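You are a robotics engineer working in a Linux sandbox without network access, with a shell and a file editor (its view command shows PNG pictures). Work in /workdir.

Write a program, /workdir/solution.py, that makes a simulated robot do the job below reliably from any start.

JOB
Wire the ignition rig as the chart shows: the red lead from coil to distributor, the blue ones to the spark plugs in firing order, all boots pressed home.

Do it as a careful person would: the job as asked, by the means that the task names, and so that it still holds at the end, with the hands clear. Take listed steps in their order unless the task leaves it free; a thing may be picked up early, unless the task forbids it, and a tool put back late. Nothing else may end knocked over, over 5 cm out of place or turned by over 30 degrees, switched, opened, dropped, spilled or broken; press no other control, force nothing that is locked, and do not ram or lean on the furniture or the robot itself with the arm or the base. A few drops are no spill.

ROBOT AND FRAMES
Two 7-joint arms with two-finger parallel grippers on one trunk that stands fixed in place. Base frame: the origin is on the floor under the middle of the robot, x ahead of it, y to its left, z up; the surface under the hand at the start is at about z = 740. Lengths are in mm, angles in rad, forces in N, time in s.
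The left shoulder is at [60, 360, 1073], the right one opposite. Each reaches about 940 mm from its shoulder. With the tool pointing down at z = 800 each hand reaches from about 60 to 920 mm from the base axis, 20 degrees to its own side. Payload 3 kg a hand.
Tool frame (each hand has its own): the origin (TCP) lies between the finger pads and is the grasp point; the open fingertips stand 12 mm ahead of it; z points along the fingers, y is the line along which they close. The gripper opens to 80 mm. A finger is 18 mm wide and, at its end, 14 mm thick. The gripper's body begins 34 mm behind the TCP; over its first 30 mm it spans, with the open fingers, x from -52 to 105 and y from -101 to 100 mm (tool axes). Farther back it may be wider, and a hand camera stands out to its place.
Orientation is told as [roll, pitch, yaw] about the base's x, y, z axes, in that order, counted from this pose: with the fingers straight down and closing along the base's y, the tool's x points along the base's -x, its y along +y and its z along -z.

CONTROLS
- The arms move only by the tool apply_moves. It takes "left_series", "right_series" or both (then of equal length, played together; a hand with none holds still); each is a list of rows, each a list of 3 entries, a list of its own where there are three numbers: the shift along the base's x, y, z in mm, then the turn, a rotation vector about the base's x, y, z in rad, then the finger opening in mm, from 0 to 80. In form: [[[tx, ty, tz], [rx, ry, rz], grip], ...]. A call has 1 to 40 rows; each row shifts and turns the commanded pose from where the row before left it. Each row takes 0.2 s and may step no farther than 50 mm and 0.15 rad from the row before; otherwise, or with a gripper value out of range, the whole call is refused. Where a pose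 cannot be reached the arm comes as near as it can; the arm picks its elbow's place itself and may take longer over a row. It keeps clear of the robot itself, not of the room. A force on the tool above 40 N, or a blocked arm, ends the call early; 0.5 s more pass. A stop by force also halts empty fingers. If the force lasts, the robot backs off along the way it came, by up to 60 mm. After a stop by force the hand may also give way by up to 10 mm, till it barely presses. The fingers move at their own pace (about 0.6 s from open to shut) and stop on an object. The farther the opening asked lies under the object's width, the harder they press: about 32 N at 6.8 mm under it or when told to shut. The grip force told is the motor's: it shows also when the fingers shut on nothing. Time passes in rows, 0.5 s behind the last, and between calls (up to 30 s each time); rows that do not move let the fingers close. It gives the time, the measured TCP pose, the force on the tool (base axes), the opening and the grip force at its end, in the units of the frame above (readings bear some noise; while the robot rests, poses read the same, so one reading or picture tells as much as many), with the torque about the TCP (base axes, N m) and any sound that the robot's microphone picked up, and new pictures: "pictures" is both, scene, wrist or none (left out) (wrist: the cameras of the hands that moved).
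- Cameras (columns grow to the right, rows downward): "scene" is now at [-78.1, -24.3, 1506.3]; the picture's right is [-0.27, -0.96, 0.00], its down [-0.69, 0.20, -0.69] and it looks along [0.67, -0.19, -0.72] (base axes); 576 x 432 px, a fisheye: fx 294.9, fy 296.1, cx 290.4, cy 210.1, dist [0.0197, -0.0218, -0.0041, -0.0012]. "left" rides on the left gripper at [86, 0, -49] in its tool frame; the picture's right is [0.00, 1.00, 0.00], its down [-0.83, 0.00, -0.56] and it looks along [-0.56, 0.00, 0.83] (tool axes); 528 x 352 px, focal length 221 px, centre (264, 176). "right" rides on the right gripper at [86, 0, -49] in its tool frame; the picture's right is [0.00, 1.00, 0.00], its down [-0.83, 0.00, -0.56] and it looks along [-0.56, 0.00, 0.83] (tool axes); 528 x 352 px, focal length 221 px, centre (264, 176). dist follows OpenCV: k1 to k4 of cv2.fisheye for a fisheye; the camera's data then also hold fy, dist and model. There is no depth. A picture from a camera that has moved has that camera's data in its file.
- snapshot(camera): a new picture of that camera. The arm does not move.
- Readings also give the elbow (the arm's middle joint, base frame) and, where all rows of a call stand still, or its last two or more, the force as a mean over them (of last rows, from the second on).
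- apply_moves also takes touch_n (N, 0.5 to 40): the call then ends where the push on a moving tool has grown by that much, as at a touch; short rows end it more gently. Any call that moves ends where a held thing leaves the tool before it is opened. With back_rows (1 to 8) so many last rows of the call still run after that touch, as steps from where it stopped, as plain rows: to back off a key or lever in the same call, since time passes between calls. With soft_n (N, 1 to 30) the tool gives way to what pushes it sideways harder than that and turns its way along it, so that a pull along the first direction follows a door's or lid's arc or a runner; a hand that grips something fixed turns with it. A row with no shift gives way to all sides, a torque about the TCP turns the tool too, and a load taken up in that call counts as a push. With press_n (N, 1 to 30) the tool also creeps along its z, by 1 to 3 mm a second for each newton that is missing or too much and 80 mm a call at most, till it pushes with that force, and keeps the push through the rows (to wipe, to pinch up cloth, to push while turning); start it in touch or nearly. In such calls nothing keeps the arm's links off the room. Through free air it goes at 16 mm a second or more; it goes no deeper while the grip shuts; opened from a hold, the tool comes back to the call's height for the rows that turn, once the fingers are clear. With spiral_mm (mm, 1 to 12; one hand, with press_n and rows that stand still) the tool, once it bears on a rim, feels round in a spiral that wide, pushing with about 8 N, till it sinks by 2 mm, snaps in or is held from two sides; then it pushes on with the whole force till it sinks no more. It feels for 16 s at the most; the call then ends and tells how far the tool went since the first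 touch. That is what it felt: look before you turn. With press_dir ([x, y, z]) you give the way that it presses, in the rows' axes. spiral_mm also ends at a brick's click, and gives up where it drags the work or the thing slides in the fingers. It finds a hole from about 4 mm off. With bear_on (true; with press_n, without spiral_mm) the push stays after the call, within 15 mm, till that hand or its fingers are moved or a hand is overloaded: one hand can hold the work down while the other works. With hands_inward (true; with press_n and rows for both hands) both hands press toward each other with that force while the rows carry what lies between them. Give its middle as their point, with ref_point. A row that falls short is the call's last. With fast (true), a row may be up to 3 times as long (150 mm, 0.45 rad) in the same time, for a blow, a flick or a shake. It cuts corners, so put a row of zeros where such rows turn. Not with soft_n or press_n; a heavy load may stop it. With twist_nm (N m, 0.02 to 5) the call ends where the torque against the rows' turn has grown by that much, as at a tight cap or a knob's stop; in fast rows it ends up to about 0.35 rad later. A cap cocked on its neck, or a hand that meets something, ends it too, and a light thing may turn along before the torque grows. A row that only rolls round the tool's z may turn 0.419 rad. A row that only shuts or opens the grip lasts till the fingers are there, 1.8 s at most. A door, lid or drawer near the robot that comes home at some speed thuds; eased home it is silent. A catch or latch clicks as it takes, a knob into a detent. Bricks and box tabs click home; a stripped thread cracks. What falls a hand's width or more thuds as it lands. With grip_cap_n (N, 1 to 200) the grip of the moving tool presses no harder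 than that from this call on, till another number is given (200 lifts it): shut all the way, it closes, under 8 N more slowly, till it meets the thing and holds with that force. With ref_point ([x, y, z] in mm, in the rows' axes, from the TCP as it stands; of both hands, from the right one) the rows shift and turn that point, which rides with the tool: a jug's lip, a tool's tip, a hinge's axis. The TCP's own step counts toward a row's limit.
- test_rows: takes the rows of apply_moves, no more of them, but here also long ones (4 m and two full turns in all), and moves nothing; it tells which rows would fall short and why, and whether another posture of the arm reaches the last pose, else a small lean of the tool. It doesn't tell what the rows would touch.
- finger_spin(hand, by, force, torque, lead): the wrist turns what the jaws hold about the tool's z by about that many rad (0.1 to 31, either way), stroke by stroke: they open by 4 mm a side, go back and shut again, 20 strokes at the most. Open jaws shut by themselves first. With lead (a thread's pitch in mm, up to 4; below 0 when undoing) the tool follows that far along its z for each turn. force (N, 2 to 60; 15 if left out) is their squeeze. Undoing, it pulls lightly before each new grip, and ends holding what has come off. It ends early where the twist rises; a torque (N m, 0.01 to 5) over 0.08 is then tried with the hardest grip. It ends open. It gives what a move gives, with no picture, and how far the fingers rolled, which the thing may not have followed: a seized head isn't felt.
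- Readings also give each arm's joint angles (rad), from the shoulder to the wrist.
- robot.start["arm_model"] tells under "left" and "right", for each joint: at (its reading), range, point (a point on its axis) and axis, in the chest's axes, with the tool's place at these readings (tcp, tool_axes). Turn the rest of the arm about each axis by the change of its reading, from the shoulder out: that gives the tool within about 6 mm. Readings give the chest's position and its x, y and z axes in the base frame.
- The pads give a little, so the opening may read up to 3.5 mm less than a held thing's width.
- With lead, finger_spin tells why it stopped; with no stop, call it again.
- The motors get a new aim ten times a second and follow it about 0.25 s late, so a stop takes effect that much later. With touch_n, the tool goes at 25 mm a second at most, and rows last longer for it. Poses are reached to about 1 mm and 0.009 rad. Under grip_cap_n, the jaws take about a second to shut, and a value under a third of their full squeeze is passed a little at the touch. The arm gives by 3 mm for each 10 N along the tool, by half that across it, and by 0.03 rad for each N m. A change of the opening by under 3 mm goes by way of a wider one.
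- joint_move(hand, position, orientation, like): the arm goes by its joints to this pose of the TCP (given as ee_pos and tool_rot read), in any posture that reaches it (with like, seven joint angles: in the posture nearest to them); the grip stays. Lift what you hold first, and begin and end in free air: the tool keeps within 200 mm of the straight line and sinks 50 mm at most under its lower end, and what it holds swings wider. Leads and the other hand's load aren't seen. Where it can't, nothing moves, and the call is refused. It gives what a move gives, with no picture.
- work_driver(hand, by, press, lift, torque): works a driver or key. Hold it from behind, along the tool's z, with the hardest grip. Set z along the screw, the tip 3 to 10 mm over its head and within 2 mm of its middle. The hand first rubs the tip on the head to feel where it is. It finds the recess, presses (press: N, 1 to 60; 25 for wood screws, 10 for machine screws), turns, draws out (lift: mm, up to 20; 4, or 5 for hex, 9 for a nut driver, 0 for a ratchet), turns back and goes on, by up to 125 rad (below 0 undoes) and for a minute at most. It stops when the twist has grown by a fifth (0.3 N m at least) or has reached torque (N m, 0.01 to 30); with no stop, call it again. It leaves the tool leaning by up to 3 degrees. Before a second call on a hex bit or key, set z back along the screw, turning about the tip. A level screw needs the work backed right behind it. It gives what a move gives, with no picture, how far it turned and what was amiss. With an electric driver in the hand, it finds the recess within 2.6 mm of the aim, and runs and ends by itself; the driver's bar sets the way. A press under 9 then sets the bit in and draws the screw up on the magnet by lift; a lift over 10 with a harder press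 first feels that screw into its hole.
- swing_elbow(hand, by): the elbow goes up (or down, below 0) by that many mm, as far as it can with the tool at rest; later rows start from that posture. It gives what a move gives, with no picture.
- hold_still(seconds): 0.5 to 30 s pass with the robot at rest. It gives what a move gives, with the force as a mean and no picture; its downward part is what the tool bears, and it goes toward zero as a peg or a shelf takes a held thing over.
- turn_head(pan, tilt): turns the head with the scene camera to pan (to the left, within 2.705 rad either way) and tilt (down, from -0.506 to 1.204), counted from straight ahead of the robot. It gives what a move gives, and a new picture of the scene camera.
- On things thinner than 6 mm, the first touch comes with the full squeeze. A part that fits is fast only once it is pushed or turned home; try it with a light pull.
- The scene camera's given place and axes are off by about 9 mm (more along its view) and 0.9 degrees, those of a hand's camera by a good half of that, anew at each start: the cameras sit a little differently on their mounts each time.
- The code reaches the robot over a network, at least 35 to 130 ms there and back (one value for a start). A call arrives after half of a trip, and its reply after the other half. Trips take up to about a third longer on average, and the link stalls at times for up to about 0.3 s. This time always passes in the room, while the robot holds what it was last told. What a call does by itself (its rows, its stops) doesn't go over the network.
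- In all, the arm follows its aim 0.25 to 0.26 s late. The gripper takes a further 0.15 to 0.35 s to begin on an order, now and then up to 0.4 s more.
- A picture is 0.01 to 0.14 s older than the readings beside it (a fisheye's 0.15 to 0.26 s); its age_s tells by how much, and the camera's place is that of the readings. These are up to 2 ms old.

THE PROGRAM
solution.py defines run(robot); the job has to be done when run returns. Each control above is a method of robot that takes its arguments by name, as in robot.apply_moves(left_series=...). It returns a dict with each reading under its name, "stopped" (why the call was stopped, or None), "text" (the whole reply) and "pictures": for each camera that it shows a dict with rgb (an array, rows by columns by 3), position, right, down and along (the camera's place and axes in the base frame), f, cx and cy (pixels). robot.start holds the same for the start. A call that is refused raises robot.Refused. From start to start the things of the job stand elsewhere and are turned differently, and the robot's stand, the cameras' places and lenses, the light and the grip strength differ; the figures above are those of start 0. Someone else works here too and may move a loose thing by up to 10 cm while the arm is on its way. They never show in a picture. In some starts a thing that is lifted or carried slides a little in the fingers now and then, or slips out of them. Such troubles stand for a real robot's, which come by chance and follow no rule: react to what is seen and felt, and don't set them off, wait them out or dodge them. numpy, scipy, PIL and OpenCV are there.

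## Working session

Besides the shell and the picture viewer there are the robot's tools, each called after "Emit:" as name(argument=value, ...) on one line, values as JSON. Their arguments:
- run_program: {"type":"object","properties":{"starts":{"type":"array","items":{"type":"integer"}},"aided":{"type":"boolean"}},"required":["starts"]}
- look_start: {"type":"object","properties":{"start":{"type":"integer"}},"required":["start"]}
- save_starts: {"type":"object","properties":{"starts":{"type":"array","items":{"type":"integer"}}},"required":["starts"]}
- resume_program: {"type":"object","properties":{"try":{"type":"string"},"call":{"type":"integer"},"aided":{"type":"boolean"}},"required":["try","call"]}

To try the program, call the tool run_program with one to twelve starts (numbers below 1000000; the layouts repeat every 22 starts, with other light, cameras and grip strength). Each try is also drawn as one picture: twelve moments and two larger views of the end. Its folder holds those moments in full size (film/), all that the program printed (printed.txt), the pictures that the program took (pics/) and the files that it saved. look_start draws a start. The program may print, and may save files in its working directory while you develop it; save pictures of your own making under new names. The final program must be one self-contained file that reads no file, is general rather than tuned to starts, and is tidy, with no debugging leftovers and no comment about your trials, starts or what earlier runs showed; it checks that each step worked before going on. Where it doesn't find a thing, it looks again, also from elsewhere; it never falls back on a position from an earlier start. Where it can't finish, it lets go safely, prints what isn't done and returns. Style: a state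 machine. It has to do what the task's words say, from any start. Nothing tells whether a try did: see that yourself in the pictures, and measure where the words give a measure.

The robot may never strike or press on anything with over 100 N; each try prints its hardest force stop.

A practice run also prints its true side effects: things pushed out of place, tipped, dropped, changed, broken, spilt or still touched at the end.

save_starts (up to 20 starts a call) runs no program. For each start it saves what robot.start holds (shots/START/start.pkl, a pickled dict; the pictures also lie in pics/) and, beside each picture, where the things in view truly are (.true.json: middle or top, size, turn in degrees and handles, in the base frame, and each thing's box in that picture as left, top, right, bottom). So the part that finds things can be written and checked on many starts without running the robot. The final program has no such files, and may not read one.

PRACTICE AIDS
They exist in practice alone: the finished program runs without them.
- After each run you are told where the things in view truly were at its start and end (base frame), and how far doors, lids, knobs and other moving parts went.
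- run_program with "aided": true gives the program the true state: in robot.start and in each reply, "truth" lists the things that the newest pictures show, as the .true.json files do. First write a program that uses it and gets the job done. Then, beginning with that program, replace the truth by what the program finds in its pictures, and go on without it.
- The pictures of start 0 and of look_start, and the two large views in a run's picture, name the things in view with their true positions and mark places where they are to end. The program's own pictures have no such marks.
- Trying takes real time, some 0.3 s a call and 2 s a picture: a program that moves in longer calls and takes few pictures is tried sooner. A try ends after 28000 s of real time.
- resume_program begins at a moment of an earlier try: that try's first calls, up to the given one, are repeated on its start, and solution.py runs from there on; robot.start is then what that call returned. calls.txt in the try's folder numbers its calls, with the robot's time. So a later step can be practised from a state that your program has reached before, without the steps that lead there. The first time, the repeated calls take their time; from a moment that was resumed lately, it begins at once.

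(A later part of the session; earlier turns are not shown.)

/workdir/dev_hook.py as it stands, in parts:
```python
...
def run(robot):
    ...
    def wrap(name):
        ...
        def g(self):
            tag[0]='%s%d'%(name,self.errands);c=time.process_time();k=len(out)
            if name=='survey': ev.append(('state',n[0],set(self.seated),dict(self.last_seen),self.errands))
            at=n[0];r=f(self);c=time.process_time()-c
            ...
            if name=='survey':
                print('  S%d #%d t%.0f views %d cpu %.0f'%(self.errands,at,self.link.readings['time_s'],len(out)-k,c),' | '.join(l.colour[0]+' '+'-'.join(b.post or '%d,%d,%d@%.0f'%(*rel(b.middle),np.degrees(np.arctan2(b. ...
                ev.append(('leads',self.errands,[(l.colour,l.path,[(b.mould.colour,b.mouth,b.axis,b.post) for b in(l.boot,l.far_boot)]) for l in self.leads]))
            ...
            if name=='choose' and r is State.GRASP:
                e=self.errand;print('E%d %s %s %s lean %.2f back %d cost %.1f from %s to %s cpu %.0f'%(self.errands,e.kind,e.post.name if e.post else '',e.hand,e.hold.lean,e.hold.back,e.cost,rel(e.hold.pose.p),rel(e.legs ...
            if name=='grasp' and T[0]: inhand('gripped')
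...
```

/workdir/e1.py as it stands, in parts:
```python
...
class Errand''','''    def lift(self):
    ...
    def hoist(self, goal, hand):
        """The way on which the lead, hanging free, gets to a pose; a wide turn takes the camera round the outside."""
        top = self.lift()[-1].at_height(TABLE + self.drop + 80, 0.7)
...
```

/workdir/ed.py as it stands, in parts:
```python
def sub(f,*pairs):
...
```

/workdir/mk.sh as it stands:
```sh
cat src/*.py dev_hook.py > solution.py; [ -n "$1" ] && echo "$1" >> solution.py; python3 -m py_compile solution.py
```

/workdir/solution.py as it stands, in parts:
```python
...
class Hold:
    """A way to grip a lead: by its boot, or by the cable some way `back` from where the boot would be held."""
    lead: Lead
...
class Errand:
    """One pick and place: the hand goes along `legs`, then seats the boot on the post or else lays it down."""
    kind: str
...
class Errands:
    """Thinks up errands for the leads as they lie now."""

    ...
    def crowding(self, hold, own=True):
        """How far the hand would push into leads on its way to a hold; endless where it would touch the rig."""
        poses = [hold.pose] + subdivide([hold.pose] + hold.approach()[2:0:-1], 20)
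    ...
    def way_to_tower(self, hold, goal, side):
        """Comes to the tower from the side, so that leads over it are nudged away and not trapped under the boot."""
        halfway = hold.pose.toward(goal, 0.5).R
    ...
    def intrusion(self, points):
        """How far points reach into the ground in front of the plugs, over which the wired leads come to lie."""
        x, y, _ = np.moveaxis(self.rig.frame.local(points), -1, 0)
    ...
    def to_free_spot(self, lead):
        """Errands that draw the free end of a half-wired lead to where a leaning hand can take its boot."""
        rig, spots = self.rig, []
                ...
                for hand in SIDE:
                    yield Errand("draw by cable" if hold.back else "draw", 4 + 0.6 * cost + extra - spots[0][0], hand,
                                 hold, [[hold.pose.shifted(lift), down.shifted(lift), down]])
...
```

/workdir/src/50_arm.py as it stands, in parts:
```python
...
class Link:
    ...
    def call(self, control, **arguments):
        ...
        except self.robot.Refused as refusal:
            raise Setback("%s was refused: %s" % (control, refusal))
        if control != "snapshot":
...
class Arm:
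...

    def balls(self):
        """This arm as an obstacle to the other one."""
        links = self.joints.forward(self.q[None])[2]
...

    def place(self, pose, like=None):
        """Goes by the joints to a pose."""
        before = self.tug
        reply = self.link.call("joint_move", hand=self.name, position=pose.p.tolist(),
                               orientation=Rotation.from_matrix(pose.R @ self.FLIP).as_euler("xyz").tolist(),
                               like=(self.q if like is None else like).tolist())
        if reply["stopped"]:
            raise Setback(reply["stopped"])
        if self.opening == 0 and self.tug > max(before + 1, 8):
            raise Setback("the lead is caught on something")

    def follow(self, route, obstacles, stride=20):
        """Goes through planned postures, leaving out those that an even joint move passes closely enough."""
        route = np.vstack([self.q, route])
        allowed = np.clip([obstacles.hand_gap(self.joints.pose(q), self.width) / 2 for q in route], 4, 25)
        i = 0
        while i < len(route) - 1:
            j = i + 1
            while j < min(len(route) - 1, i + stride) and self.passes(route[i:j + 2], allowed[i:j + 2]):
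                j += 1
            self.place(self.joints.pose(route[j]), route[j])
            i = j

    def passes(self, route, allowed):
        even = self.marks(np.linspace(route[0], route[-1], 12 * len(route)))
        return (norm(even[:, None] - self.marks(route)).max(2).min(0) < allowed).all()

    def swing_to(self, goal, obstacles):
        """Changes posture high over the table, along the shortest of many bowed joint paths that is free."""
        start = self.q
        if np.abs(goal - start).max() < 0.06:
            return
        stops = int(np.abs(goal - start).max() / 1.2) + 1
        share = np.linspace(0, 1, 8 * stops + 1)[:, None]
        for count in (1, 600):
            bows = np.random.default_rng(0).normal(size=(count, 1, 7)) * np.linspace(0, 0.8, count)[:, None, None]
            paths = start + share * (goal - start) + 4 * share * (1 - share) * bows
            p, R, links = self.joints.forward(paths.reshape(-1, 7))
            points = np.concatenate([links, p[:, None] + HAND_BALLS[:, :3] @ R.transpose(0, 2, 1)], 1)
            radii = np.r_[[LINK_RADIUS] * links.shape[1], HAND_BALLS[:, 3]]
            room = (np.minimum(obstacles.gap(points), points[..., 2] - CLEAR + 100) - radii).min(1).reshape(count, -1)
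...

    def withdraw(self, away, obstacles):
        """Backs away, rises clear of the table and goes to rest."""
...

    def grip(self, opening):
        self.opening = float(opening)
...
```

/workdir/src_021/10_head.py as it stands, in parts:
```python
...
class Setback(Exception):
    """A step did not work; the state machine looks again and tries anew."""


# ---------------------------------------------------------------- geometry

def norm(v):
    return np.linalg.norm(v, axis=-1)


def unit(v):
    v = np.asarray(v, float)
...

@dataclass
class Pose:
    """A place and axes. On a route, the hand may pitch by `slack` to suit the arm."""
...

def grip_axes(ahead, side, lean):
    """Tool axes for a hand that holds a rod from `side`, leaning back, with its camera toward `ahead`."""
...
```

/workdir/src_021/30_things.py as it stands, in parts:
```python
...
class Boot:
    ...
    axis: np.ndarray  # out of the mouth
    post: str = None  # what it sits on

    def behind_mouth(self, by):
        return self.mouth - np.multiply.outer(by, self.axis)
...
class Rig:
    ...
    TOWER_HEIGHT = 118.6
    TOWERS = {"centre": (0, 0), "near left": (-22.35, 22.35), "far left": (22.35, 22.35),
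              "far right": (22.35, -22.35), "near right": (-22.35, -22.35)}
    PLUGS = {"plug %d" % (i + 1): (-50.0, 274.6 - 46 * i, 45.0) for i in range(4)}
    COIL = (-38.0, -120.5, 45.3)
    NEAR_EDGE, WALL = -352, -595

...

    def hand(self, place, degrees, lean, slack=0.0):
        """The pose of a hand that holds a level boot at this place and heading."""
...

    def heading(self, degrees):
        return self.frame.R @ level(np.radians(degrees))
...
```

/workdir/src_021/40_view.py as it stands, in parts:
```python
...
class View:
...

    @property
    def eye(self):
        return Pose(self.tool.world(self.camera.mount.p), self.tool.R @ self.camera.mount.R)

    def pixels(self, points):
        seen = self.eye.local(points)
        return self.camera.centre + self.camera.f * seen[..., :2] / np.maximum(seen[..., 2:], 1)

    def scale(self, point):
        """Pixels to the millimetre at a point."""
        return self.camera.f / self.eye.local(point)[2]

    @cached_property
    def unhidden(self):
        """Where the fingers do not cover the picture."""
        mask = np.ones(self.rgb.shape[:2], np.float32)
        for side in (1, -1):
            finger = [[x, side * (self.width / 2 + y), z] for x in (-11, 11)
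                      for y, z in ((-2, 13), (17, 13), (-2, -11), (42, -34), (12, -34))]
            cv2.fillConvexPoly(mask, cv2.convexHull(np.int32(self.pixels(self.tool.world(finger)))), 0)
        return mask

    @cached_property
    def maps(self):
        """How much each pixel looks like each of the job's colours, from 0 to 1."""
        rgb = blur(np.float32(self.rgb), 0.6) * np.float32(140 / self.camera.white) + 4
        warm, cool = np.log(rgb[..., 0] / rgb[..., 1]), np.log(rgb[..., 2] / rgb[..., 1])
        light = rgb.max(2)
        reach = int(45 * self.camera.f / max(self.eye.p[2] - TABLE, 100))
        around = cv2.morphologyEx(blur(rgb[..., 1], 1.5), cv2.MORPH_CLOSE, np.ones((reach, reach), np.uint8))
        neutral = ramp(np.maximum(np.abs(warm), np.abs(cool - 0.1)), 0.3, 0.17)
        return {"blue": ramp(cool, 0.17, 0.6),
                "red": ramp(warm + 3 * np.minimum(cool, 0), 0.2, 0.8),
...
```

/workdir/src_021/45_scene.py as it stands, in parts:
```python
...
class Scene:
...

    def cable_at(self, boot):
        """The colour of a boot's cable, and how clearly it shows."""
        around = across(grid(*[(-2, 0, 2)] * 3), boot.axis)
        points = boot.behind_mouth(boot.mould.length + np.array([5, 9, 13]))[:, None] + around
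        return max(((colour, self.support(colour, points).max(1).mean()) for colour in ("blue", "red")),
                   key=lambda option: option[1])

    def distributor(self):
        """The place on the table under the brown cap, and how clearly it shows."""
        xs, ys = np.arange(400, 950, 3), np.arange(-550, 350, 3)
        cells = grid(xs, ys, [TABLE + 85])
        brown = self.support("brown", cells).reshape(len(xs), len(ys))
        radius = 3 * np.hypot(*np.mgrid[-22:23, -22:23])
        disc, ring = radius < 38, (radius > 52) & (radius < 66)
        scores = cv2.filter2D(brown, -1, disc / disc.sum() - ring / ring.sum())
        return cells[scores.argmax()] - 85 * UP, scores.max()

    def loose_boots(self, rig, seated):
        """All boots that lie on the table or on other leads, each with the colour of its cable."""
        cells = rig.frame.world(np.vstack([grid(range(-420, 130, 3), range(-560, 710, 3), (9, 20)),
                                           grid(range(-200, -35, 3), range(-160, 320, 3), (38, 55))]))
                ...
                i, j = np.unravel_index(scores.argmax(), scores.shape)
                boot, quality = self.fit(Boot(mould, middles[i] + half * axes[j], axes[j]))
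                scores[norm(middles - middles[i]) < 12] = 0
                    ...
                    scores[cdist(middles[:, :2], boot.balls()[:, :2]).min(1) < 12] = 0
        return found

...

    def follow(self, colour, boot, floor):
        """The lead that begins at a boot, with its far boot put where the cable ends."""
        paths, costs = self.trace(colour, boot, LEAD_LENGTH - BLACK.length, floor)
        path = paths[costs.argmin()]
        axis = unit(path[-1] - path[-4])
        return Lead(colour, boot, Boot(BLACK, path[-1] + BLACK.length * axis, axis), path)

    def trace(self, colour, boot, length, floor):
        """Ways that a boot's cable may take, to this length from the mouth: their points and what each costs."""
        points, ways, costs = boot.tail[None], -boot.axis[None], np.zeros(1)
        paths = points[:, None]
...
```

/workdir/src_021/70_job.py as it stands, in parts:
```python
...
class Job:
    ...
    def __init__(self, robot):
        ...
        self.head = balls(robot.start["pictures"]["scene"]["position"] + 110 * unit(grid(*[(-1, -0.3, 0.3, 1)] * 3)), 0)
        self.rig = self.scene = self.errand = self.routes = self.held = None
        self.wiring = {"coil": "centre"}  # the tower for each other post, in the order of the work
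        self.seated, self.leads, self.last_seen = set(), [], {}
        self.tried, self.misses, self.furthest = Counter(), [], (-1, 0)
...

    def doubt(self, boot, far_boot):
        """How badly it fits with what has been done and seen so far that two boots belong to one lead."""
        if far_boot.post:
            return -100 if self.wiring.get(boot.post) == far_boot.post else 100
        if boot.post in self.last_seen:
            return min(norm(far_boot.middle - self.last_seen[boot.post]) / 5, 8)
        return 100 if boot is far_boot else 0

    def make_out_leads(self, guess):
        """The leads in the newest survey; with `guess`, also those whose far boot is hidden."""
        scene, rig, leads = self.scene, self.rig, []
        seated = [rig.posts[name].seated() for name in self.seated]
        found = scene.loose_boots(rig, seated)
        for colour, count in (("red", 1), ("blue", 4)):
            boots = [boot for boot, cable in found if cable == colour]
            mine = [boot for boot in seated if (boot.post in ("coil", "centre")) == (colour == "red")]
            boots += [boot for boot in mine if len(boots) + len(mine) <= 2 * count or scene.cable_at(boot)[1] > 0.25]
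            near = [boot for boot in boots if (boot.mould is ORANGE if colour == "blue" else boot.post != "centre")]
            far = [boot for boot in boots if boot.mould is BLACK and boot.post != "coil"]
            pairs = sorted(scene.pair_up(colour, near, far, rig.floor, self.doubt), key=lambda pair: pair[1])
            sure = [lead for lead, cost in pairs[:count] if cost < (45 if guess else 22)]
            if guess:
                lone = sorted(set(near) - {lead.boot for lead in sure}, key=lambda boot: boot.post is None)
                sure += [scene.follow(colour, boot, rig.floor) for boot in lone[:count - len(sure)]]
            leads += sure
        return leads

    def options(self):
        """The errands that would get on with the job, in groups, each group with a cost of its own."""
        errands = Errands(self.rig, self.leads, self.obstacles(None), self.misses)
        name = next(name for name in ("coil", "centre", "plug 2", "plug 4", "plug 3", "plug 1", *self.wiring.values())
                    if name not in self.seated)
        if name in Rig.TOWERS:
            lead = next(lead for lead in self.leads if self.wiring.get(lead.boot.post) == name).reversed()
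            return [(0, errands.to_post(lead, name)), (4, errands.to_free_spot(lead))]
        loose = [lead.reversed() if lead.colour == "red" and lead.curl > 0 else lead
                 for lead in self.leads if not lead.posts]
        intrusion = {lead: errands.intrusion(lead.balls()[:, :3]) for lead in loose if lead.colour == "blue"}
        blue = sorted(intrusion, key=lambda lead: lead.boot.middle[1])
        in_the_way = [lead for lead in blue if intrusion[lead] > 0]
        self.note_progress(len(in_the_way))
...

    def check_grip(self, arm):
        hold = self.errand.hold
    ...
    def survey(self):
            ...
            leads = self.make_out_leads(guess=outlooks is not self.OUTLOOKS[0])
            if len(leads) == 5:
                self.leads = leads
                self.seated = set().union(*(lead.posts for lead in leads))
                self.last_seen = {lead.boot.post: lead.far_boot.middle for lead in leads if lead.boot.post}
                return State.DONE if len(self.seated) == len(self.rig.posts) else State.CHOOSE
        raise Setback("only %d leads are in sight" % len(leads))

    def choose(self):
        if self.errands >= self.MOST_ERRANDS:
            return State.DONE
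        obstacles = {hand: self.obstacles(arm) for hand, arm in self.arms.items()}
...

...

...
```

```bash
cd /workdir && cat > src/60_errands.py <<'E'


# ---------------------------------------------------------------- ways to move a lead

HANG = np.array([-88.0, 75.0, -335.0])  # from a boot held level to the lead's free end, where it curls to the left


@dataclass(frozen=True)
class Grip:
    """How a hand holds a rod: it leans back, with its camera toward the rod's end (facing 1) or away from it (-1)."""
    lean: float
    facing: int

    def axes(self, ahead, side=UP):
        side = unit(across(side, ahead))
        x = self.facing * (np.cos(self.lean) * ahead + np.sin(self.lean) * side)
        z = np.sin(self.lean) * ahead - np.cos(self.lean) * side
        return np.column_stack([x, np.cross(z, x), z])


TOWER_GRIP = Grip(0.72, 1)
BOOT_GRIPS = Grip(0.35, 1), Grip(0.2, -1), Grip(0.05, 1), TOWER_GRIP
CABLE_GRIPS = Grip(0.05, 1), Grip(0.05, -1)


@dataclass
class Hold:
    """A way to grip a lead: by its boot, or by the cable some way `back` from where the boot would be held."""
    lead: Lead
    grip: Grip
    back: float
    pose: Pose
    opening: float

    @classmethod
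    def on_boot(cls, lead, grip):
        boot = lead.boot
        pose = Pose(boot.behind_mouth(boot.mould.hold) + UP * 7.5, grip.axes(boot.axis))
        return cls(lead, grip, 0.0, pose.at_height(max(pose.p[2], TABLE + 16)), 2 * boot.mould.radius + 8)

    @classmethod
    def on_cable(cls, lead, index, grip):
        pose = Pose(lead.path[index], grip.axes(unit(across(lead.path[index - 2] - lead.path[index + 2], UP))))
        back = lead.boot.mould.length - lead.boot.mould.hold + index * Scene.STEP
        return cls(lead, grip, back, pose.at_height(max(pose.p[2] + 6, TABLE + 13.1)), 19.0)

    @property
    def hang(self):
        """From the hand to the free end of the lifted lead, with x along the part that is held."""
        return HANG * (1, self.lead.curl, 1) if not self.back else np.array([-15, 0, HANG[2] + 0.6 * self.back])

    def lift(self):
        return [self.pose.shifted(UP * 45), self.pose.shifted(UP * 150 - 100 * across(self.pose.R[:, 2], UP), 0.45)]

    def hoist(self, goal, hand):
        """The way on which the lead, hanging free, gets to a pose; a wide turn takes the camera round the outside."""
        halfway = self.pose.toward(goal, 0.5).R
        if self.pose.gap(goal)[1] > 2 and halfway[1, 0] * SIDE[hand] < 0:
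            halfway = turn(UP * np.pi) @ halfway
        return self.lift() + [Pose(self.lift()[-1].p, halfway).at_height(TABLE - self.hang[2] + 80, 0.7), goal]


@dataclass
class Errand:
    """One pick and place: the hand goes along `legs`, then seats the boot on the post or else lays it down."""
    kind: str
    cost: float
    hand: str
    hold: Hold
    legs: list
    post: Post = None
    routes: list = None  # the arm's postures on the approach and on each leg

    def approach(self):
        above, aslant = self.hold.lift()
        return [Pose(aslant.p, self.legs[0][2].R).at_height(CLEAR + 20, 0.7), aslant, above]


class Errands:
    """Thinks up errands for the leads as they lie now."""

    # Where a lead's free end waits (x, and y from its post): apart from the others and from the later arches.
    PARKING = {"coil": (-185, -165), "plug 1": (-215, -180), "plug 2": (-285, -185),
               "plug 3": (-245, -180), "plug 4": (-285, -185)}
    # From which sides a hand can come to a tower, in degrees; the way round decides where the lead will arch.
    SIDES = {"centre": (-90, -105), "near left": (90, 105, 75), "far left": (-260, 100, -245, 115),
             "far right": (-95, -110), "near right": (-90, -105)}
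    LOOP, SPLAY = 38, 125  # half the width between a laid lead's boots: as a rule, and when it is turned over
    ROLL = 1.0

    def __init__(self, rig, leads, hard, misses):
        self.rig, self.leads, self.hard, self.misses = rig, leads, hard, misses

    def others(self, lead):
        return [other.balls() for other in self.leads if lead.far_boot not in (other.boot, other.far_boot)]

    def crowding(self, hold, own=True):
        """How far the hand would push into leads on its way to a hold; endless where it would touch the rig."""
        poses = [hold.pose] + subdivide([hold.pose] + hold.lift(), 20)
        if min(self.hard.hand_gap(pose, hold.opening) for pose in poses) < 1.5:
            return np.inf
        mine = hold.lead.balls()
        held = norm(mine[:, :3] - hold.pose.p).argmin()
        mine = mine[own & (np.abs(np.arange(len(mine)) - held) > 7)]
        leads = Obstacles(self.others(hold.lead) + [mine], self.hard.wall)
        return max(2 - min(leads.hand_gap(pose, hold.opening) for pose in poses), 0)

    def holds(self, lead, grips, indices=()):
        """The best holds, each with its cost: on a lead's boot with these grips, or on these points of its cable."""
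        on_table = self.rig.frame.local(lead.path)[:, 0] > Rig.NEAR_EDGE - 25
        options = [(0.5 * rank, Hold.on_boot(lead, grip)) for rank, grip in enumerate(grips) if lead.boot.seen]
        options += [(2 + index / 10, Hold.on_cable(lead, index, grip))
                    for index in indices if on_table[index] for grip in CABLE_GRIPS]
        options = [(cost + self.crowding(hold) + sum(3 for miss in self.misses if norm(miss - hold.pose.p) < 10), hold)
                   for cost, hold in options]
        return sorted((option for option in options if np.isfinite(option[0])), key=lambda option: option[0])[:6]

    def to_tower(self, lead, name):
        """Errands that seat the lead's near boot on a tower of the distributor."""
        post, start = self.rig.posts[name], np.degrees(angle_about(UP, self.rig.ahead, lead.boot.axis))
        for cost, hold in self.holds(lead, [TOWER_GRIP]):
            for rank, degrees in enumerate(self.SIDES[name]):
                side = self.rig.heading(degrees)
                R, halfway = hold.grip.axes(post.axis, side), hold.grip.axes(unit(self.rig.heading((start + degrees) / 2) - UP))
                way = self.way_to_tower(hold, halfway, Pose(post.tip - R @ hold.pose.local(lead.boot.mouth), R), side)
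                awkward = 0.3 * rank + 2 * (abs(degrees - start) > 200)
                yield Errand("seat", cost + awkward, "left" if side[1] > 0 else "right", hold, [way], post)

    def way_to_tower(self, hold, halfway, goal, side):
        """Comes to the tower from the side, so that leads over it are nudged away and not trapped under the boot."""
        world, ahead = self.rig.frame.world, self.rig.ahead
        if hold.lead.colour == "red":
            way = [hold.lift()[0], Pose(world([-150, -170, 150]), halfway, 0.7), goal.shifted(70 * (side + UP - ahead), 0.45)]
        elif side[1] > 0:
            way = hold.lift() + [Pose(world([-140, 100, 250]), halfway, 0.7), goal.shifted(60 * side + 100 * UP, 0.25)]
        else:
            way = hold.lift() + [Pose(world([-190, -40, 260]), halfway, 0.7), goal.shifted(35 * side + 90 * UP - 50 * ahead, 0.45)]
        return way + [goal.shifted(35 * side + 20 * UP), goal.shifted(10 * UP)]

    def to_plug(self, lead, name):
        """Errands that lift the lead off the table, set its free end down where it is to wait, and seat its near boot."""
        rig, post, hand = self.rig, self.rig.posts[name], "right" if name == "coil" else "left"
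        row = (0, rig.frame.local(post.tip)[1], 0)
        for (cost, hold), short in itertools.product(self.holds(lead, BOOT_GRIPS), (0, 25, 50)):
            R = hold.grip.axes(post.axis)
            goal = Pose(post.tip - R @ hold.pose.local(lead.boot.mouth), R)
            over = np.add((*self.PARKING[name], 0), (0, short, 0)) - turn(UP * np.radians(-20)) @ hold.hang
            way = [Pose(rig.frame.world(np.add(place, row)), hold.grip.axes(rig.heading(degrees)), slack)
                   for place, degrees, slack in ((over + 60 * UP, -20, 0.25), (over, -20, 0.25),
                                                 (over + (0, 55, -110), -20, 0.25), ((-135, -35, 130), -10, 0))]
            legs = [hold.hoist(way[0], hand), way[1:] + [goal.shifted(40 * (UP - rig.ahead)), goal.shifted(-15 * rig.ahead)]]
            yield Errand("seat", cost + short / 15, hand, hold, legs, post)

    def intrusion(self, points):
        """How far points reach into the ground in front of the plugs, over which the wired leads come to lie."""
        x, y, _ = np.moveaxis(self.rig.frame.local(points), -1, 0)
        return (np.interp(x, (-220, -110), (320, 255)) - y).max(-1)

    def slots(self, lead, half_width):
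        """Free places for a loose lead, each with its cost: for a blue one far to the left, for the red one right."""
        rig, blue = self.rig, lead.colour == "blue"
        loop = grid(range(-235, 26, 20), np.linspace(-1, 1, 7), [0])
        loop[:, 1] *= np.interp(loop[:, 0], (-200, 0), (self.LOOP, half_width))
        places = rig.frame.world(grid(range(-110, -9, 25), range(100, 631, 10) if blue else range(-380, -239, 20), [0]))
        R = rig.frame.R @ turn(UP * (0 if blue else -0.3))
        ground = places[:, None] + loop @ R.T
        free = cKDTree(np.vstack(self.others(lead) + [rig.balls])[:, :2]).query(ground[..., :2])[0]
        costs = 0.3 * (np.where(loop[:, 0] > -40, 40, 20) - free).max(1, initial=0)
        x, y, _ = np.moveaxis(rig.frame.local(ground), -1, 0)
        if blue:
            limit = Rig.LEFT_EDGE - (170 if lead.crossed else 45)  # a crossed lead may fall open to either side
            costs += 0.5 * np.maximum(y.max(1) - limit, 0) + 3 * (self.intrusion(ground) > -10) + (limit - y.max(1)) / 150
        else:
            costs += np.hypot(x.mean(1) + 170, y.mean(1) + 240) / 150
        costs -= x.mean(1) / 300
        return [(costs[i], Pose(places[i], R)) for i in np.argsort(costs)[:6]]

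    def to_side(self, lead):
        """Errands that lay a loose lead beside the rig. A crossed one only falls open when lifted by its upper leg."""
        slots, hand = self.slots(lead, self.LOOP), "left" if lead.colour == "blue" else "right"
        for end in (lead, lead.reversed()):
            kind = "uncross %+d" % end.curl if lead.crossed else "aside"
            awkward = 2 * end.pinned if lead.crossed else 1.5 * (end is not lead)
            for (cost, hold), (extra, slot) in itertools.product(self.holds(end, BOOT_GRIPS, range(3, 16, 2)), slots):
                down = Pose(slot.world([-hold.back, -self.LOOP * end.curl, 19]), hold.grip.axes(slot.R[:, 0]))
                over = Pose(slot.world((-15, 30 * end.curl, 0) - hold.hang), down.R, 0.25)
                legs = [hold.hoist(over.shifted(UP * 60, 0.25), hand), [over, down.shifted(UP * 40), down]]
                yield Errand(kind, cost + awkward + extra, hand, hold, legs)

    def turn_over(self, lead):
        """Errands that lay a blue lead on its other side: the hand rolls it and spreads its legs the other way round."""
        curl = lead.curl
        for (cost, hold), (extra, slot) in itertools.product(self.holds(lead, BOOT_GRIPS), self.slots(lead, self.SPLAY)):
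            first, last = (turn(-curl * self.ROLL * ahead) @ hold.grip.axes(ahead)
                           for ahead in (slot.R @ level(-0.6 * curl), slot.R @ level(0.4 * curl)))
            over = Pose(slot.world([15, -(self.SPLAY + 60) * curl, -HANG[2]]), first, 0.25)
            down = Pose(slot.world([-20, self.SPLAY * curl, 75 * self.ROLL]), last)
            legs = [hold.hoist(over.shifted(UP * 60, 0.25), "left"), [over, down.shifted(UP * 40), down]]
            yield Errand("turn over", cost + extra, "left", hold, legs)

    def to_free_spot(self, lead):
        """Errands that draw the free end of a half-wired lead to where a leaning hand can take its boot."""
        rig, post, spots = self.rig, lead.far_boot.post, []
        for x, y in grid(range(-265, -139, 25), range(-235, -159, 25)):
            axis = rig.heading(0.3 * x - 8)
            place = rig.frame.world([x, rig.frame.local(rig.posts[post].tip)[1] + y, BLACK.radius])
            boot = Boot(BLACK, place + BLACK.hold * axis, axis)
            if norm(place - lead.boot.middle) > 25:
                crowding = self.crowding(replace(Hold.on_boot(replace(lead, boot=boot), TOWER_GRIP), opening=40), own=False)
                spots.append((0.5 * crowding + norm(np.subtract((x, y), self.PARKING[post])) / 100, boot))
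        spots = sorted(spots, key=lambda option: option[0])[:4]
        for (cost, hold), (extra, boot), hand in itertools.product(self.holds(lead, CABLE_GRIPS, range(3, 34, 2)), spots, SIDE):
            down = Pose(boot.behind_mouth(BLACK.hold + hold.back) + UP * 14, hold.grip.axes(boot.axis))
            lift = UP * (50 + hold.back / 2)
            yield Errand("draw by cable" if hold.back else "draw", 0.6 * cost + extra, hand, hold,
                         [[hold.pose.shifted(lift), down.shifted(lift), down]])
E
python3 - <<'E'
from ed import sub
sub('10',('def grip_axes',None,''),('''looks again and tries anew."""
''','''looks again and tries anew."""


class Refusal(Setback):
    """The robot did not take an order."""


class Snag(Setback):
    """A hand, or the lead in it, has met something."""
'''))
s=open('src/10_head.py').read().rstrip()+'\n\n\n';open('src/10_head.py','w').write(s)
sub('30',('''    post: str = None  # what it sits on
''','''    post: str = None  # what it sits on
    seen: bool = True  # else it is only known from where its cable ends
'''),
('    def balls(self):\n        """The lead as','@dataclass\nclass Post','''    @property
    def tidy(self):
        """Whether the lead lies as it must for its near boot to go on a plug."""
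        return self.curl < 0 and not self.crossed and self.boot.seen

    @property
    def pinned(self):
        """How surely the far leg lies on the near one, from 0 to 1."""
        parts = self.balls()
        return lies_on(parts[-len(parts) // 3:], parts[:len(parts) // 3])

    def balls(self):
        """The lead as an obstacle. Where it arches through the air it gives way, so it counts as thinner."""
        give = np.clip(0.3 * (self.path[:, 2] - TABLE - 25), 0, 9)
        return np.vstack([self.boot.balls(), balls(self.path, CABLE_RADIUS - give), self.far_boot.balls()[::-1]])


def lies_on(upper, lower):
    """How surely one string of balls lies on another, from 0 to 1."""
    apart = cdist(lower[:, :2], upper[:, :2])

    def heights(parts, apart):
        """Where two cables run together the views blend them, so their heights are taken from either side."""
        sure = np.flatnonzero((apart.min(1) > 8) | (parts[:, 3] > CABLE_RADIUS))
        return np.interp(np.arange(len(parts)), sure, parts[sure, 2])

    i, j = np.nonzero(apart < np.maximum(lower[:, 3:], upper[:, 3]) + 2)
    above = heights(upper, apart.T)[j] - heights(lower, apart)[i]
    return ramp(above[above < 30], 0.5, 4).max(initial=0)


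'''),
('NEAR_EDGE, WALL = -352, -595','NEAR_EDGE, LEFT_EDGE, WALL = -352, 710, -595'),
('    def hand(self, place','    def heading',''))
sub('50',('raise Setback("%s was refused','raise Refusal("%s was refused'),
('    def place(self','    def passes(','''    def place(self, pose, like=None):
        """Goes to a pose by the joints or, where that is refused and the pose is near, along a straight line."""
        before = self.tug
        try:
            reply = self.link.call("joint_move", hand=self.name, position=pose.p.tolist(),
                                   orientation=Rotation.from_matrix(pose.R @ self.FLIP).as_euler("xyz").tolist(),
                                   like=(self.q if like is None else like).tolist())
        except Refusal:
            if np.greater(self.pose.gap(pose), (60, 0.5)).any():
                raise
            reply = self.shift(pose.p - self.pose.p, 6, rotvec(pose.R @ self.pose.R.T))
            if not reply["stopped"] and self.pose.gap(pose)[0] > 6:
                raise
        if reply["stopped"] or self.tug > max(before + 1, 8):
            raise Snag(reply["stopped"] or "the %s hand is caught on something" % self.name)

    def follow(self, route, obstacles, stride=700):
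        """Goes through planned postures, leaving out those that an even joint move passes closely enough."""
        route = np.vstack([self.q, route])
        poses = [self.joints.pose(q) for q in route]
        allowed = np.clip([obstacles.hand_gap(pose, self.width) / 2 for pose in poses], 4, 25)
        i = 0
        while i < len(route) - 1:
            j = i + 1
            while (j < len(route) - 1 and norm(poses[j + 1].p - poses[i].p) < stride
                   and self.passes(route[i:j + 2], allowed[i:j + 2])):
                j += 1
            try:
                self.place(poses[j], route[j])
                i = j
            except Refusal:
                if j == i + 1:
                    raise
                stride = 0

    def retrace(self, route, obstacles):
        """Goes back to the beginning of a route that it has followed part of the way."""
        nearest = norm(route - self.q).argmin()
        self.follow(route[max(nearest - 1, 0)::-1], obstacles)

'''),
('    def withdraw(self','    def grip(','''    def way_out(self, away, obstacles):
        """Postures that lead up from the table: first as near to `away` as is free of leads, then straight up."""
        pose, ways = self.pose, []
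        for by in [away, 60 * UP] + [30 * UP + reach * level(angle) for reach in (70, 140) for angle in np.arange(8) * np.pi / 4]:
            way = [pose.shifted(by, 0.25), pose.shifted(by).at_height(CLEAR - 50, 0.7)]
            soft = obstacles.soft or obstacles
            crowding = sum(max(3 - soft.hand_gap(step, self.width), 0) for step in subdivide([pose] + way, 20))
            ways.append((crowding + norm(by - away) / 3, way))
        for _, way in sorted(ways, key=lambda option: option[0]):
            routes = self.plan([way], self.width, obstacles)
            if routes:
                return np.vstack([self.q, routes[0]])
        return None

    def withdraw(self, away, obstacles):
        """Backs away, rises clear of the table and goes to rest. Where a lead hooks it, it goes back and round it."""
        for _ in range(4):
            if self.pose.p[2] > CLEAR - 60:
                break
            route = self.way_out(away, obstacles)
            if route is None:
                self.shift(UP * 70, 10, touch_n=10)
                continue
            try:
                self.follow(route, obstacles, stride=110)
            except Snag:
                away = 140 * unit(across(np.cross(self.reading("wrist_torque"), self.reading("force")), UP)) + 20 * UP
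                self.retrace(route, obstacles)
        self.swing_to(self.rest, obstacles)

    def shift(self, by, rows=1, swing=(0, 0, 0), **options):
        series = [[np.divide(by, rows).tolist(), np.divide(swing, rows).tolist(), self.opening]] * rows
        return self.link.call("apply_moves", **{self.name + "_series": series}, **options)

'''))
E
sed -n 1,25p src/40_view.py
```

```text
# ---------------------------------------------------------------- pictures

def blur(image, sigma):
    return cv2.GaussianBlur(image, (0, 0), sigma)


def sample(image, pixels):
    """The image's values at an array of (column, row); zero outside."""
    flat = np.float32(pixels).reshape(-1, 2)
    padded = np.pad(flat, ((0, -len(flat) % 512), (0, 0))).reshape(-1, 512, 2)
    values = cv2.remap(image, padded, None, cv2.INTER_LINEAR).reshape(-1, *image.shape[2:])
    return values[:len(flat)].reshape(pixels.shape[:-1] + image.shape[2:])


class Camera:
    """A hand's camera: its lens, its place on the tool and the colour in which it sees the table."""

    def __init__(self, picture, tool):
        self.f, self.centre = picture["f"], np.array([picture["cx"], picture["cy"]]) - 0.5
        axes = np.column_stack([picture["right"], picture["down"], picture["along"]])
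        self.mount = Pose(tool.local(picture["position"]), turn(rotvec(tool.R.T @ axes)))
        self.white = np.array([150.0, 138.0, 121.0])
```

```bash
cd /workdir && python3 - <<'E'
from ed import sub
sub('45',('    def cable_at(','    def distributor(','''    def cable_at(self, boot):
        """The colour of a boot's cable, and how clearly it shows."""
        behind = np.arange(5, 26, 5)
        around = np.multiply.outer(1.5 + behind / 10, across(grid(*[(-1, 0, 1)] * 3), boot.axis))
        points = boot.behind_mouth(boot.mould.length + behind)[:, None] + around
        return max(((colour, self.support(colour, points).max(1).mean())
                    for colour in (("blue", "red") if boot.mould is BLACK else ("blue",))), key=lambda option: option[1])

    def boot_near(self, guess):
        """The boot near a guess, either way round, with the colour of its cable; None where there is none."""
        found = []
        for way in (guess, Boot(guess.mould, guess.tail, -guess.axis)):
            if way is guess or self.cable_at(way)[1] > 0.25:
                boot, quality = self.fit(way)
                colour, clear = self.cable_at(boot)
                if quality > 0.25 and clear > 0.3:
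                    found.append((quality + 0.3 * clear, (boot, colour)))
        return max(found, key=lambda option: option[0], default=(0, None))[1]

'''),
('                boot, quality = self.fit(Boot(mould, middles[i]','        return found','''                seen = self.boot_near(Boot(mould, middles[i] + half * axes[j], axes[j]))
                scores[norm(middles - middles[i]) < 12] = 0
                known = seated + [other for other, _ in found]
                if seen and all(norm(seen[0].middle - other.middle) > 13 for other in known):
                    found.append(seen)
                    scores[cdist(middles[:, :2], seen[0].balls()[:, :2]).min(1) < 12] = 0
'''),
('    def follow(self, colour','    def trace(','''    def follow(self, colour, boot, floor):
        """The lead that begins at a boot, with its far boot put where the cable ends near the table."""
        mould = ORANGE if colour == "blue" and boot.mould is BLACK else BLACK
        paths, costs = self.trace(colour, boot, LEAD_LENGTH - mould.length, floor)
        path = paths[(costs + np.maximum(paths[:, -1, 2] - TABLE - 60, 0)).argmin()]
        axis = unit(path[-1] - path[-4])
        lead = Lead(colour, boot, Boot(mould, path[-1] + mould.length * axis, axis, seen=False), path)
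        return lead.reversed() if mould is ORANGE else lead

'''))
sub('60',('''        return [Pose(aslant.p, self.legs[0][2].R).at_height(CLEAR + 20, 0.7), aslant, above]''',
'''        return [[Pose(aslant.p, self.legs[0][2].R).at_height(CLEAR + 20, 0.7), aslant], [above]]'''),
("the arm's postures on the approach and on each leg","the arm's postures on the two legs of the approach and on the others"))
sub('70',('    def doubt(self','    def check_grip','''    def doubt(self, boot, far_boot):
        """How badly it fits with what has been done and seen so far that two boots belong to one lead."""
        if far_boot.post:
            partner = next(name for name, tower in self.wiring.items() if tower == far_boot.post)
            return -100 if boot.post == partner else 100 if boot.post else 10
        for lead in self.leads:
            if boot.post and lead.boot.post == boot.post:
                return min(norm(far_boot.middle - lead.far_boot.middle) / 5, 8)
        return 100 if boot is far_boot else 0

    def make_out_leads(self, guess):
        """The leads in the newest survey; with `guess`, also those of which one boot is hidden."""
        scene, rig, leads = self.scene, self.rig, []
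        seated = [rig.posts[name].seated() for name in sorted(self.seated)]
        found = scene.loose_boots(rig, seated)
        for colour, count in (("red", 1), ("blue", 4)):
            mine = [boot for boot in seated if (boot.post in ("coil", "centre")) == (colour == "red")]
            boots = [boot for boot, cable in found if cable == colour]
            boots = [boot for boot in mine if len(boots + mine) <= 2 * count or scene.cable_at(boot)[1] > 0.25] + boots
            near = [boot for boot in boots if (boot.mould is ORANGE if colour == "blue" else boot.post != "centre")]
            far = [boot for boot in boots if boot.mould is BLACK and boot.post != "coil"]
            pairs = sorted(scene.pair_up(colour, near, far, rig.floor, self.doubt), key=lambda pair: pair[1])
            sure = [lead for lead, cost in pairs[:count] if cost < (45 if guess else 22)]
            for boot in boots if guess else ():
                ends = [end for lead in sure for end in (lead.boot, lead.far_boot)]
                lone = all(norm(boot.middle - end.middle) > (1 if end.seen else 40) for end in ends)
                if lone and len(sure) < count and boot.post not in Rig.TOWERS:
                    sure.append(scene.follow(colour, boot, rig.floor))
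            leads += sure
        return leads

    def options(self):
        """The errands that would get on with the job, in groups, each group with a cost of its own."""
        errands = Errands(self.rig, self.leads, self.obstacles(None), self.misses)
        name = next(name for name in ("coil", "centre", "plug 2", "plug 4", "plug 3", "plug 1", *self.wiring.values())
                    if name not in self.seated)
        groups = [] if name in Rig.TOWERS else self.options_for_loose_leads(errands, name)
        for lead in self.leads:
            x, y, z = self.rig.frame.local(lead.far_boot.middle)
            if lead.boot.post and not lead.far_boot.post and (lead.far_boot.seen or z < 80):
                if self.wiring[lead.boot.post] == name:
                    groups += [(0, errands.to_tower(lead.reversed(), name)), (9, errands.to_free_spot(lead.reversed()))]
                elif name in Rig.PLUGS and x > -190 and y > 90:  # it has sprung back in front of the plugs
                    groups.append((-5, errands.to_free_spot(lead.reversed())))
        return groups

    def options_for_loose_leads(self, errands, name):
        """Clears the ground in front of the plugs, but for one lead that can be taken first, and then plugs a lead in."""
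        loose = [lead.reversed() if lead.colour == "red" and lead.curl > 0 else lead for lead in self.leads if not lead.posts]
        blue = sorted((lead for lead in loose if lead.colour == "blue"), key=lambda lead: lead.boot.middle[1])
        in_the_way = [lead for lead in blue if errands.intrusion(lead.balls()[:, :3]) > 0]
        self.note_progress(len(in_the_way))
        first = [lead for lead in in_the_way if lead.tidy and self.rig.frame.local(lead.boot.middle)[1] > 130
                 and errands.crowding(Hold.on_boot(lead, BOOT_GRIPS[0])) < 3][-1:]
        to_clear = in_the_way if in_the_way != first else []
        groups = [(0.5 * rank + 1.5 * lead.tidy, lead, errands.to_side(lead)) for rank, lead in enumerate(to_clear)]
        if len(to_clear) == 1 and to_clear[0].curl > 0 and not to_clear[0].crossed:
            groups.append((0, to_clear[0], errands.turn_over(to_clear[0])))
        ready = [lead for lead in loose if lead not in blue] if name == "coil" else first or blue
        for rank, lead in enumerate(ready):
            cost = 0.5 * rank + 16 * bool(to_clear)
            groups.append((cost + 6, lead, errands.to_side(lead)))
            if lead.curl < 0:
                groups.append((cost + 15 * lead.crossed, lead, errands.to_plug(lead, name)))
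            elif not lead.crossed:
                groups.append((cost + 2, lead, errands.turn_over(lead)))
        burden = {lead: {other: lies_on(other.balls(), lead.balls()) for other in loose if other is not lead} for lead in loose}
        groups += [(5, other, errands.to_side(other)) for lead in to_clear + ready
                   for other, sure in burden[lead].items() if sure > 0.4 and other not in to_clear]
        return [(cost + 7 * max(burden[lead].values(), default=0), group) for cost, lead, group in groups]

    def note_progress(self, in_the_way):
        """Kinds of errand that were tried cost more, until the job has got further than ever."""
        if (len(self.seated), -in_the_way) > self.furthest:
            self.furthest = len(self.seated), -in_the_way
            self.tried.clear()

'''),
('self.rig = self.scene = self.errand = self.routes = self.held = None','self.rig = self.scene = self.errand = self.held = None'),
('self.seated, self.leads, self.last_seen = set(), [], {}','self.seated, self.leads = set(), []'),
('            if len(leads) == 5:','    def seat(self','''            if len(leads) == 5:
                self.seated = set().union(*(lead.posts for lead in leads))
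                break
        self.leads = leads
        return State.DONE if len(self.seated) == len(self.rig.posts) else State.CHOOSE

    def choose(self):
        """Finds the cheapest errand that an arm can do. A group is worked out, and an errand planned, in its turn."""
        if self.errands >= self.MOST_ERRANDS:
            return State.DONE
        obstacles = {hand: self.obstacles(arm) for hand, arm in self.arms.items()}
        count, planned = itertools.count(), Counter()
        queue = sorted((cost, next(count), group) for cost, group in self.options())
        while queue:
            cost, _, entry = heapq.heappop(queue)
            if not isinstance(entry, Errand):
                for errand in entry:
                    heapq.heappush(queue, (cost + errand.cost + 2.5 * self.tried[errand.kind], next(count), errand))
            elif entry.routes:
                self.errand = entry
                self.tried[entry.kind] += 1
                self.errands += 1
                return State.GRASP
            elif planned[entry.hand, id(entry.hold)] < 4:
                planned[entry.hand, id(entry.hold)] += 1
                arm = self.arms[entry.hand]
                entry.routes = arm.plan(entry.approach() + entry.legs, entry.hold.opening, obstacles[arm.name], from_here=False)
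                if entry.routes:
                    cramped = 6 * max(0.3 - arm.joints.leeway(np.vstack(entry.routes)).min(), 0)
                    heapq.heappush(queue, (cost + cramped, next(count), entry))
        raise Setback("no hand can take the next lead; %d leads are in sight" % len(self.leads))

    def grasp(self):
        arm, hold = self.arms[self.errand.hand], self.errand.hold
        lead, views = hold.lead, []
        obstacles = self.obstacles(arm, lead.boot)
        self.misses.append(hold.pose.p)
        arm.grip(hold.opening)
        arm.swing_to(self.errand.routes[0][0], obstacles)
        for route in self.errand.routes[:2]:
            arm.follow(route, obstacles)
            views.append(arm.picture())
        pose, self.held = hold.pose, None
        if hold.back:
            near = lead.path[norm(lead.path - pose.p) < 30]
            if Scene(views[1:]).support(lead.colour, near).mean() < 0.5:
                raise Setback("the cable is no longer where it was")
        else:
            boot, _ = Scene(self.scene.views + views * 2).fit(lead.boot, 2.0)
            if Scene(views[1:]).contrast(boot.mould, boot.mouth[None], boot.axis[None])[0] < 0.25:
                raise Setback("the boot is no longer where it was")
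            pose = Hold.on_boot(replace(lead, boot=boot), hold.grip).pose
        arm.place(pose.shifted(UP * 20))
        arm.place(pose)
        if norm(arm.reading("force")) > 18:
            raise Setback("a finger has come down on something")
        arm.grip(0)
        self.check_grip(arm)
        self.misses.pop()
        if not hold.back:
            pose = arm.pose
            self.held = Boot(boot.mould, pose.local(boot.mouth) * [1, 0, 1], unit(boot.axis @ pose.R * [1, 0, 1]))
        return State.CARRY

    def carry(self):
        arm, (way, *laying) = self.arms[self.errand.hand], self.errand.routes[2:]
        obstacles = self.obstacles(arm, self.errand.hold.lead.boot)
        arm.follow(way, obstacles, stride=700 if laying else 110)
        self.check_grip(arm)
        if laying:
            self.link.call("hold_still", seconds=3.0)  # the hanging lead stops swinging
            arm.follow(laying[0], obstacles, stride=75)
            self.check_grip(arm)
        return State.SEAT if self.errand.post else State.RELEASE

'''),
('''        for tilt in (0.03, 0.17, -0.1):
            tilted = turn([0, tilt, 0])''','''        for tilt in (0.05, 0.17, -0.1) if post.name in Rig.TOWERS else (0, -0.1, 0.15):
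            tilted = turn([0, tilt * self.errand.hold.grip.facing, 0])'''),
('''                route = np.vstack(self.routes[1:])
                arm.follow(route[norm(route - arm.q).argmin()::-1], self.obstacles(arm, hold.lead.boot))
''','''                if norm(arm.pose.p - hold.pose.p) > 60:
                    arm.retrace(np.vstack(errand.routes[2:]), self.obstacles(arm, hold.lead.boot))
'''))
sub('dev_hook.py',('set(self.seated),dict(self.last_seen),self.errands','set(self.seated),{},self.errands'),("lean %.2f back","grip %.2f back"),('e.hold.lean,','e.hold.grip.lean*e.hold.grip.facing,'),
("b.post or '%d,%d,%d@%.0f'%","b.post or '?'*(not b.seen)+'%d,%d,%d@%.0f'%"))
sub('lib.py',('e.hold.lean,','e.hold.grip.lean*e.hold.grip.facing,'))
E
sh mk.sh; cat > t4.py <<'E'
from lib import *
# perception + first choice on the first surveys of logged runs
for f in sorted(glob.glob('runs/%s'%sys.argv[1])):
    d=log(f[5:]);J=job_at(d,0);V=J.scene.views;J.leads=[]
    for n in (9,15):
        J.scene=Scene(V[:n]);L=J.make_out_leads(n>9)
        if len(L)==5: break
    J.leads=L;print(f[5:],n,' '.join(l.colour[0]+'%d'%(l.boot.middle-d['C'])[1]+'RL'[int(l.curl>0)]+('X%.1f/%.1f'%(l.pinned,l.reversed().pinned) if l.crossed else '')+'?'*(not(l.boot.seen and l.far_boot.seen)) for l in L),end=' -> ')
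    t=time.time();J.choose();print('%.0fs'%(time.time()-t),end=' ');tell(J)
E
python3 t4.py '021_start*'; cat t3.py
```

```text
021_start0 9 r-275L b96R b-54R b398R b246LX1.0/0.0 -> 1s uncross -1  left 0.05 46.0 4.4 [-143.  240.   17.] [-56. 538.  19.]
021_start1 9 r-219R b-25R b140R b325R b159R -> 5s aside  left 0.35 0.0 0.4 [-215.  326.   16.] [-10. 658.  19.]
021_start10 9 r-223RX1.0/0.0 b-28R b359R b99R b239R -> 3s aside  left -0.2 0.0 0.9 [-137.  100.   16.] [-11. 658.  19.]
021_start12 9 r-207L b18R b159R b209R b384R -> 1s aside  left -0.2 0.0 0.9 [-93.  19.  16.] [-10. 658.  19.]
021_start14 15 r-153L b-11R b155R b257R b338LX1.0/0.0? -> 1s aside  right 0.35 0.0 2.1 [ -87. -152.   17.] [ -71. -316.   19.]
021_start16 9 r-150R b407R b130R b112R b-38LX1.0/0.0 -> 3s uncross -1  left 0.05 106.0 3.9 [-306.  -44.   17.] [-117.  538.   19.]
021_start17 9 r-150R b216R b14L b93R b353R -> 2s aside  left 0.35 0.0 0.5 [-148.   93.   16.] [ -9. 648.  19.]
021_start18 9 r-140R b-23R b108R b336R b233LX1.0/0.0 -> 1s uncross -1  left 0.35 0.0 0.4 [-143.  185.   17.] [-10. 538.  19.]
021_start2 9 r-248L b226R b-23R b103R b347R -> 1s aside  left -0.2 0.0 0.9 [-92. -23.  16.] [-10. 658.  19.]
021_start5 9 r-145R b-28R b103R b362R b199R -> 1s aside  left 0.35 0.0 0.5 [-138.  -28.   17.] [-10. 648.  19.]
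021_start7 9 r-220LX0.0/1.0 b-7R b345R b145R b142R -> 1s aside  left 0.35 0.0 0.4 [-123.   -8.   16.] [-11. 658.  19.]
021_start9 9 r-160R b339R b220R b-32R b26LX1.0/0.0 -> 1s aside  left -0.2 0.0 0.9 [-102.  -33.   17.] [-11. 658.  19.]
from lib import *
def xf(l,A,B):
    f=lambda p:B.world(A.local(p))
    mb=lambda b:Boot(b.mould,f(b.mouth),B.R@A.R.T@b.axis,b.post)
    return Lead(l.colour,mb(l.boot),mb(l.far_boot),f(l.path))
ref=log('020_start4');P={l.boot.post:l for l in ref['L'][15]}
for s,cap in zip(sys.argv[1].split(','),eval(sys.argv[2])):
    d=log('020_start'+s);C=np.array([*cap,740.]) if cap else d['C'];print('==',s,C)
    J=fakejob(d['start'],Rig(Pose(C,np.eye(3))));J.leads=moved(d['L'][0],C-d['C'])
    q=Arm.REST.copy();q[0]-=0.55*ramp(-C[1],40,210);a=J.arms['right'];Pz=a.joints.pose(q);r=J.link.readings;r['right_joint angles']=q;r['right_ee_pos']=Pz.p;r['right_tool_rot']=Rotation.from_matrix(Pz.R@a.FLIP).as_euler('xyz')
    while 'plug 1' not in J.seated and J.errands<13:
        t=time.time()
        try: J.choose()
        except Setback as x: print(x);break
        e=J.errand;h=e.hold;D=e.legs[-1][-1];rel=lambda p:(p-C).round()[:2]
        old=next(l for l in J.leads if h.lead.boot in (l.boot,l.far_boot))
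        if e.post: new=moved([P[e.post.name]],C-ref['C'])[0];J.seated|=new.posts;J.note_progress(0)
        else: new=xf(old,h.pose,D.at_height(h.pose.p[2]))
        print(e.kind,e.post.name if e.post else '',e.hand,h.lean,h.back,'cost %.1f'%e.cost,old.colour,'X'*int(old.crossed),rel(old.boot.middle),'->',rel(new.boot.middle),round(np.degrees(np.arctan2(*new.boot.axis[1::-1]))),'leeway %.2f t %.0f'%(J.arms[e.hand].joints.leeway(np.vstack(J.routes)).min(),time.time()-t))
        if not e.post and old.crossed:
            T=ref['L'][0][3];T=Lead(old.colour,Boot(old.boot.mould,T.boot.mouth,T.boot.axis),T.far_boot,T.path)
            fr=lambda l:Pose((l.boot.middle+l.far_boot.middle)/2,grip_axes(unit(across(l.boot.axis+l.far_boot.axis,UP)),UP,0))
            B=fr(new);B.R=B.R*[1,-old.curl,1];new=xf(T,fr(T),B)
        J.leads[J.leads.index(old)]=new
```

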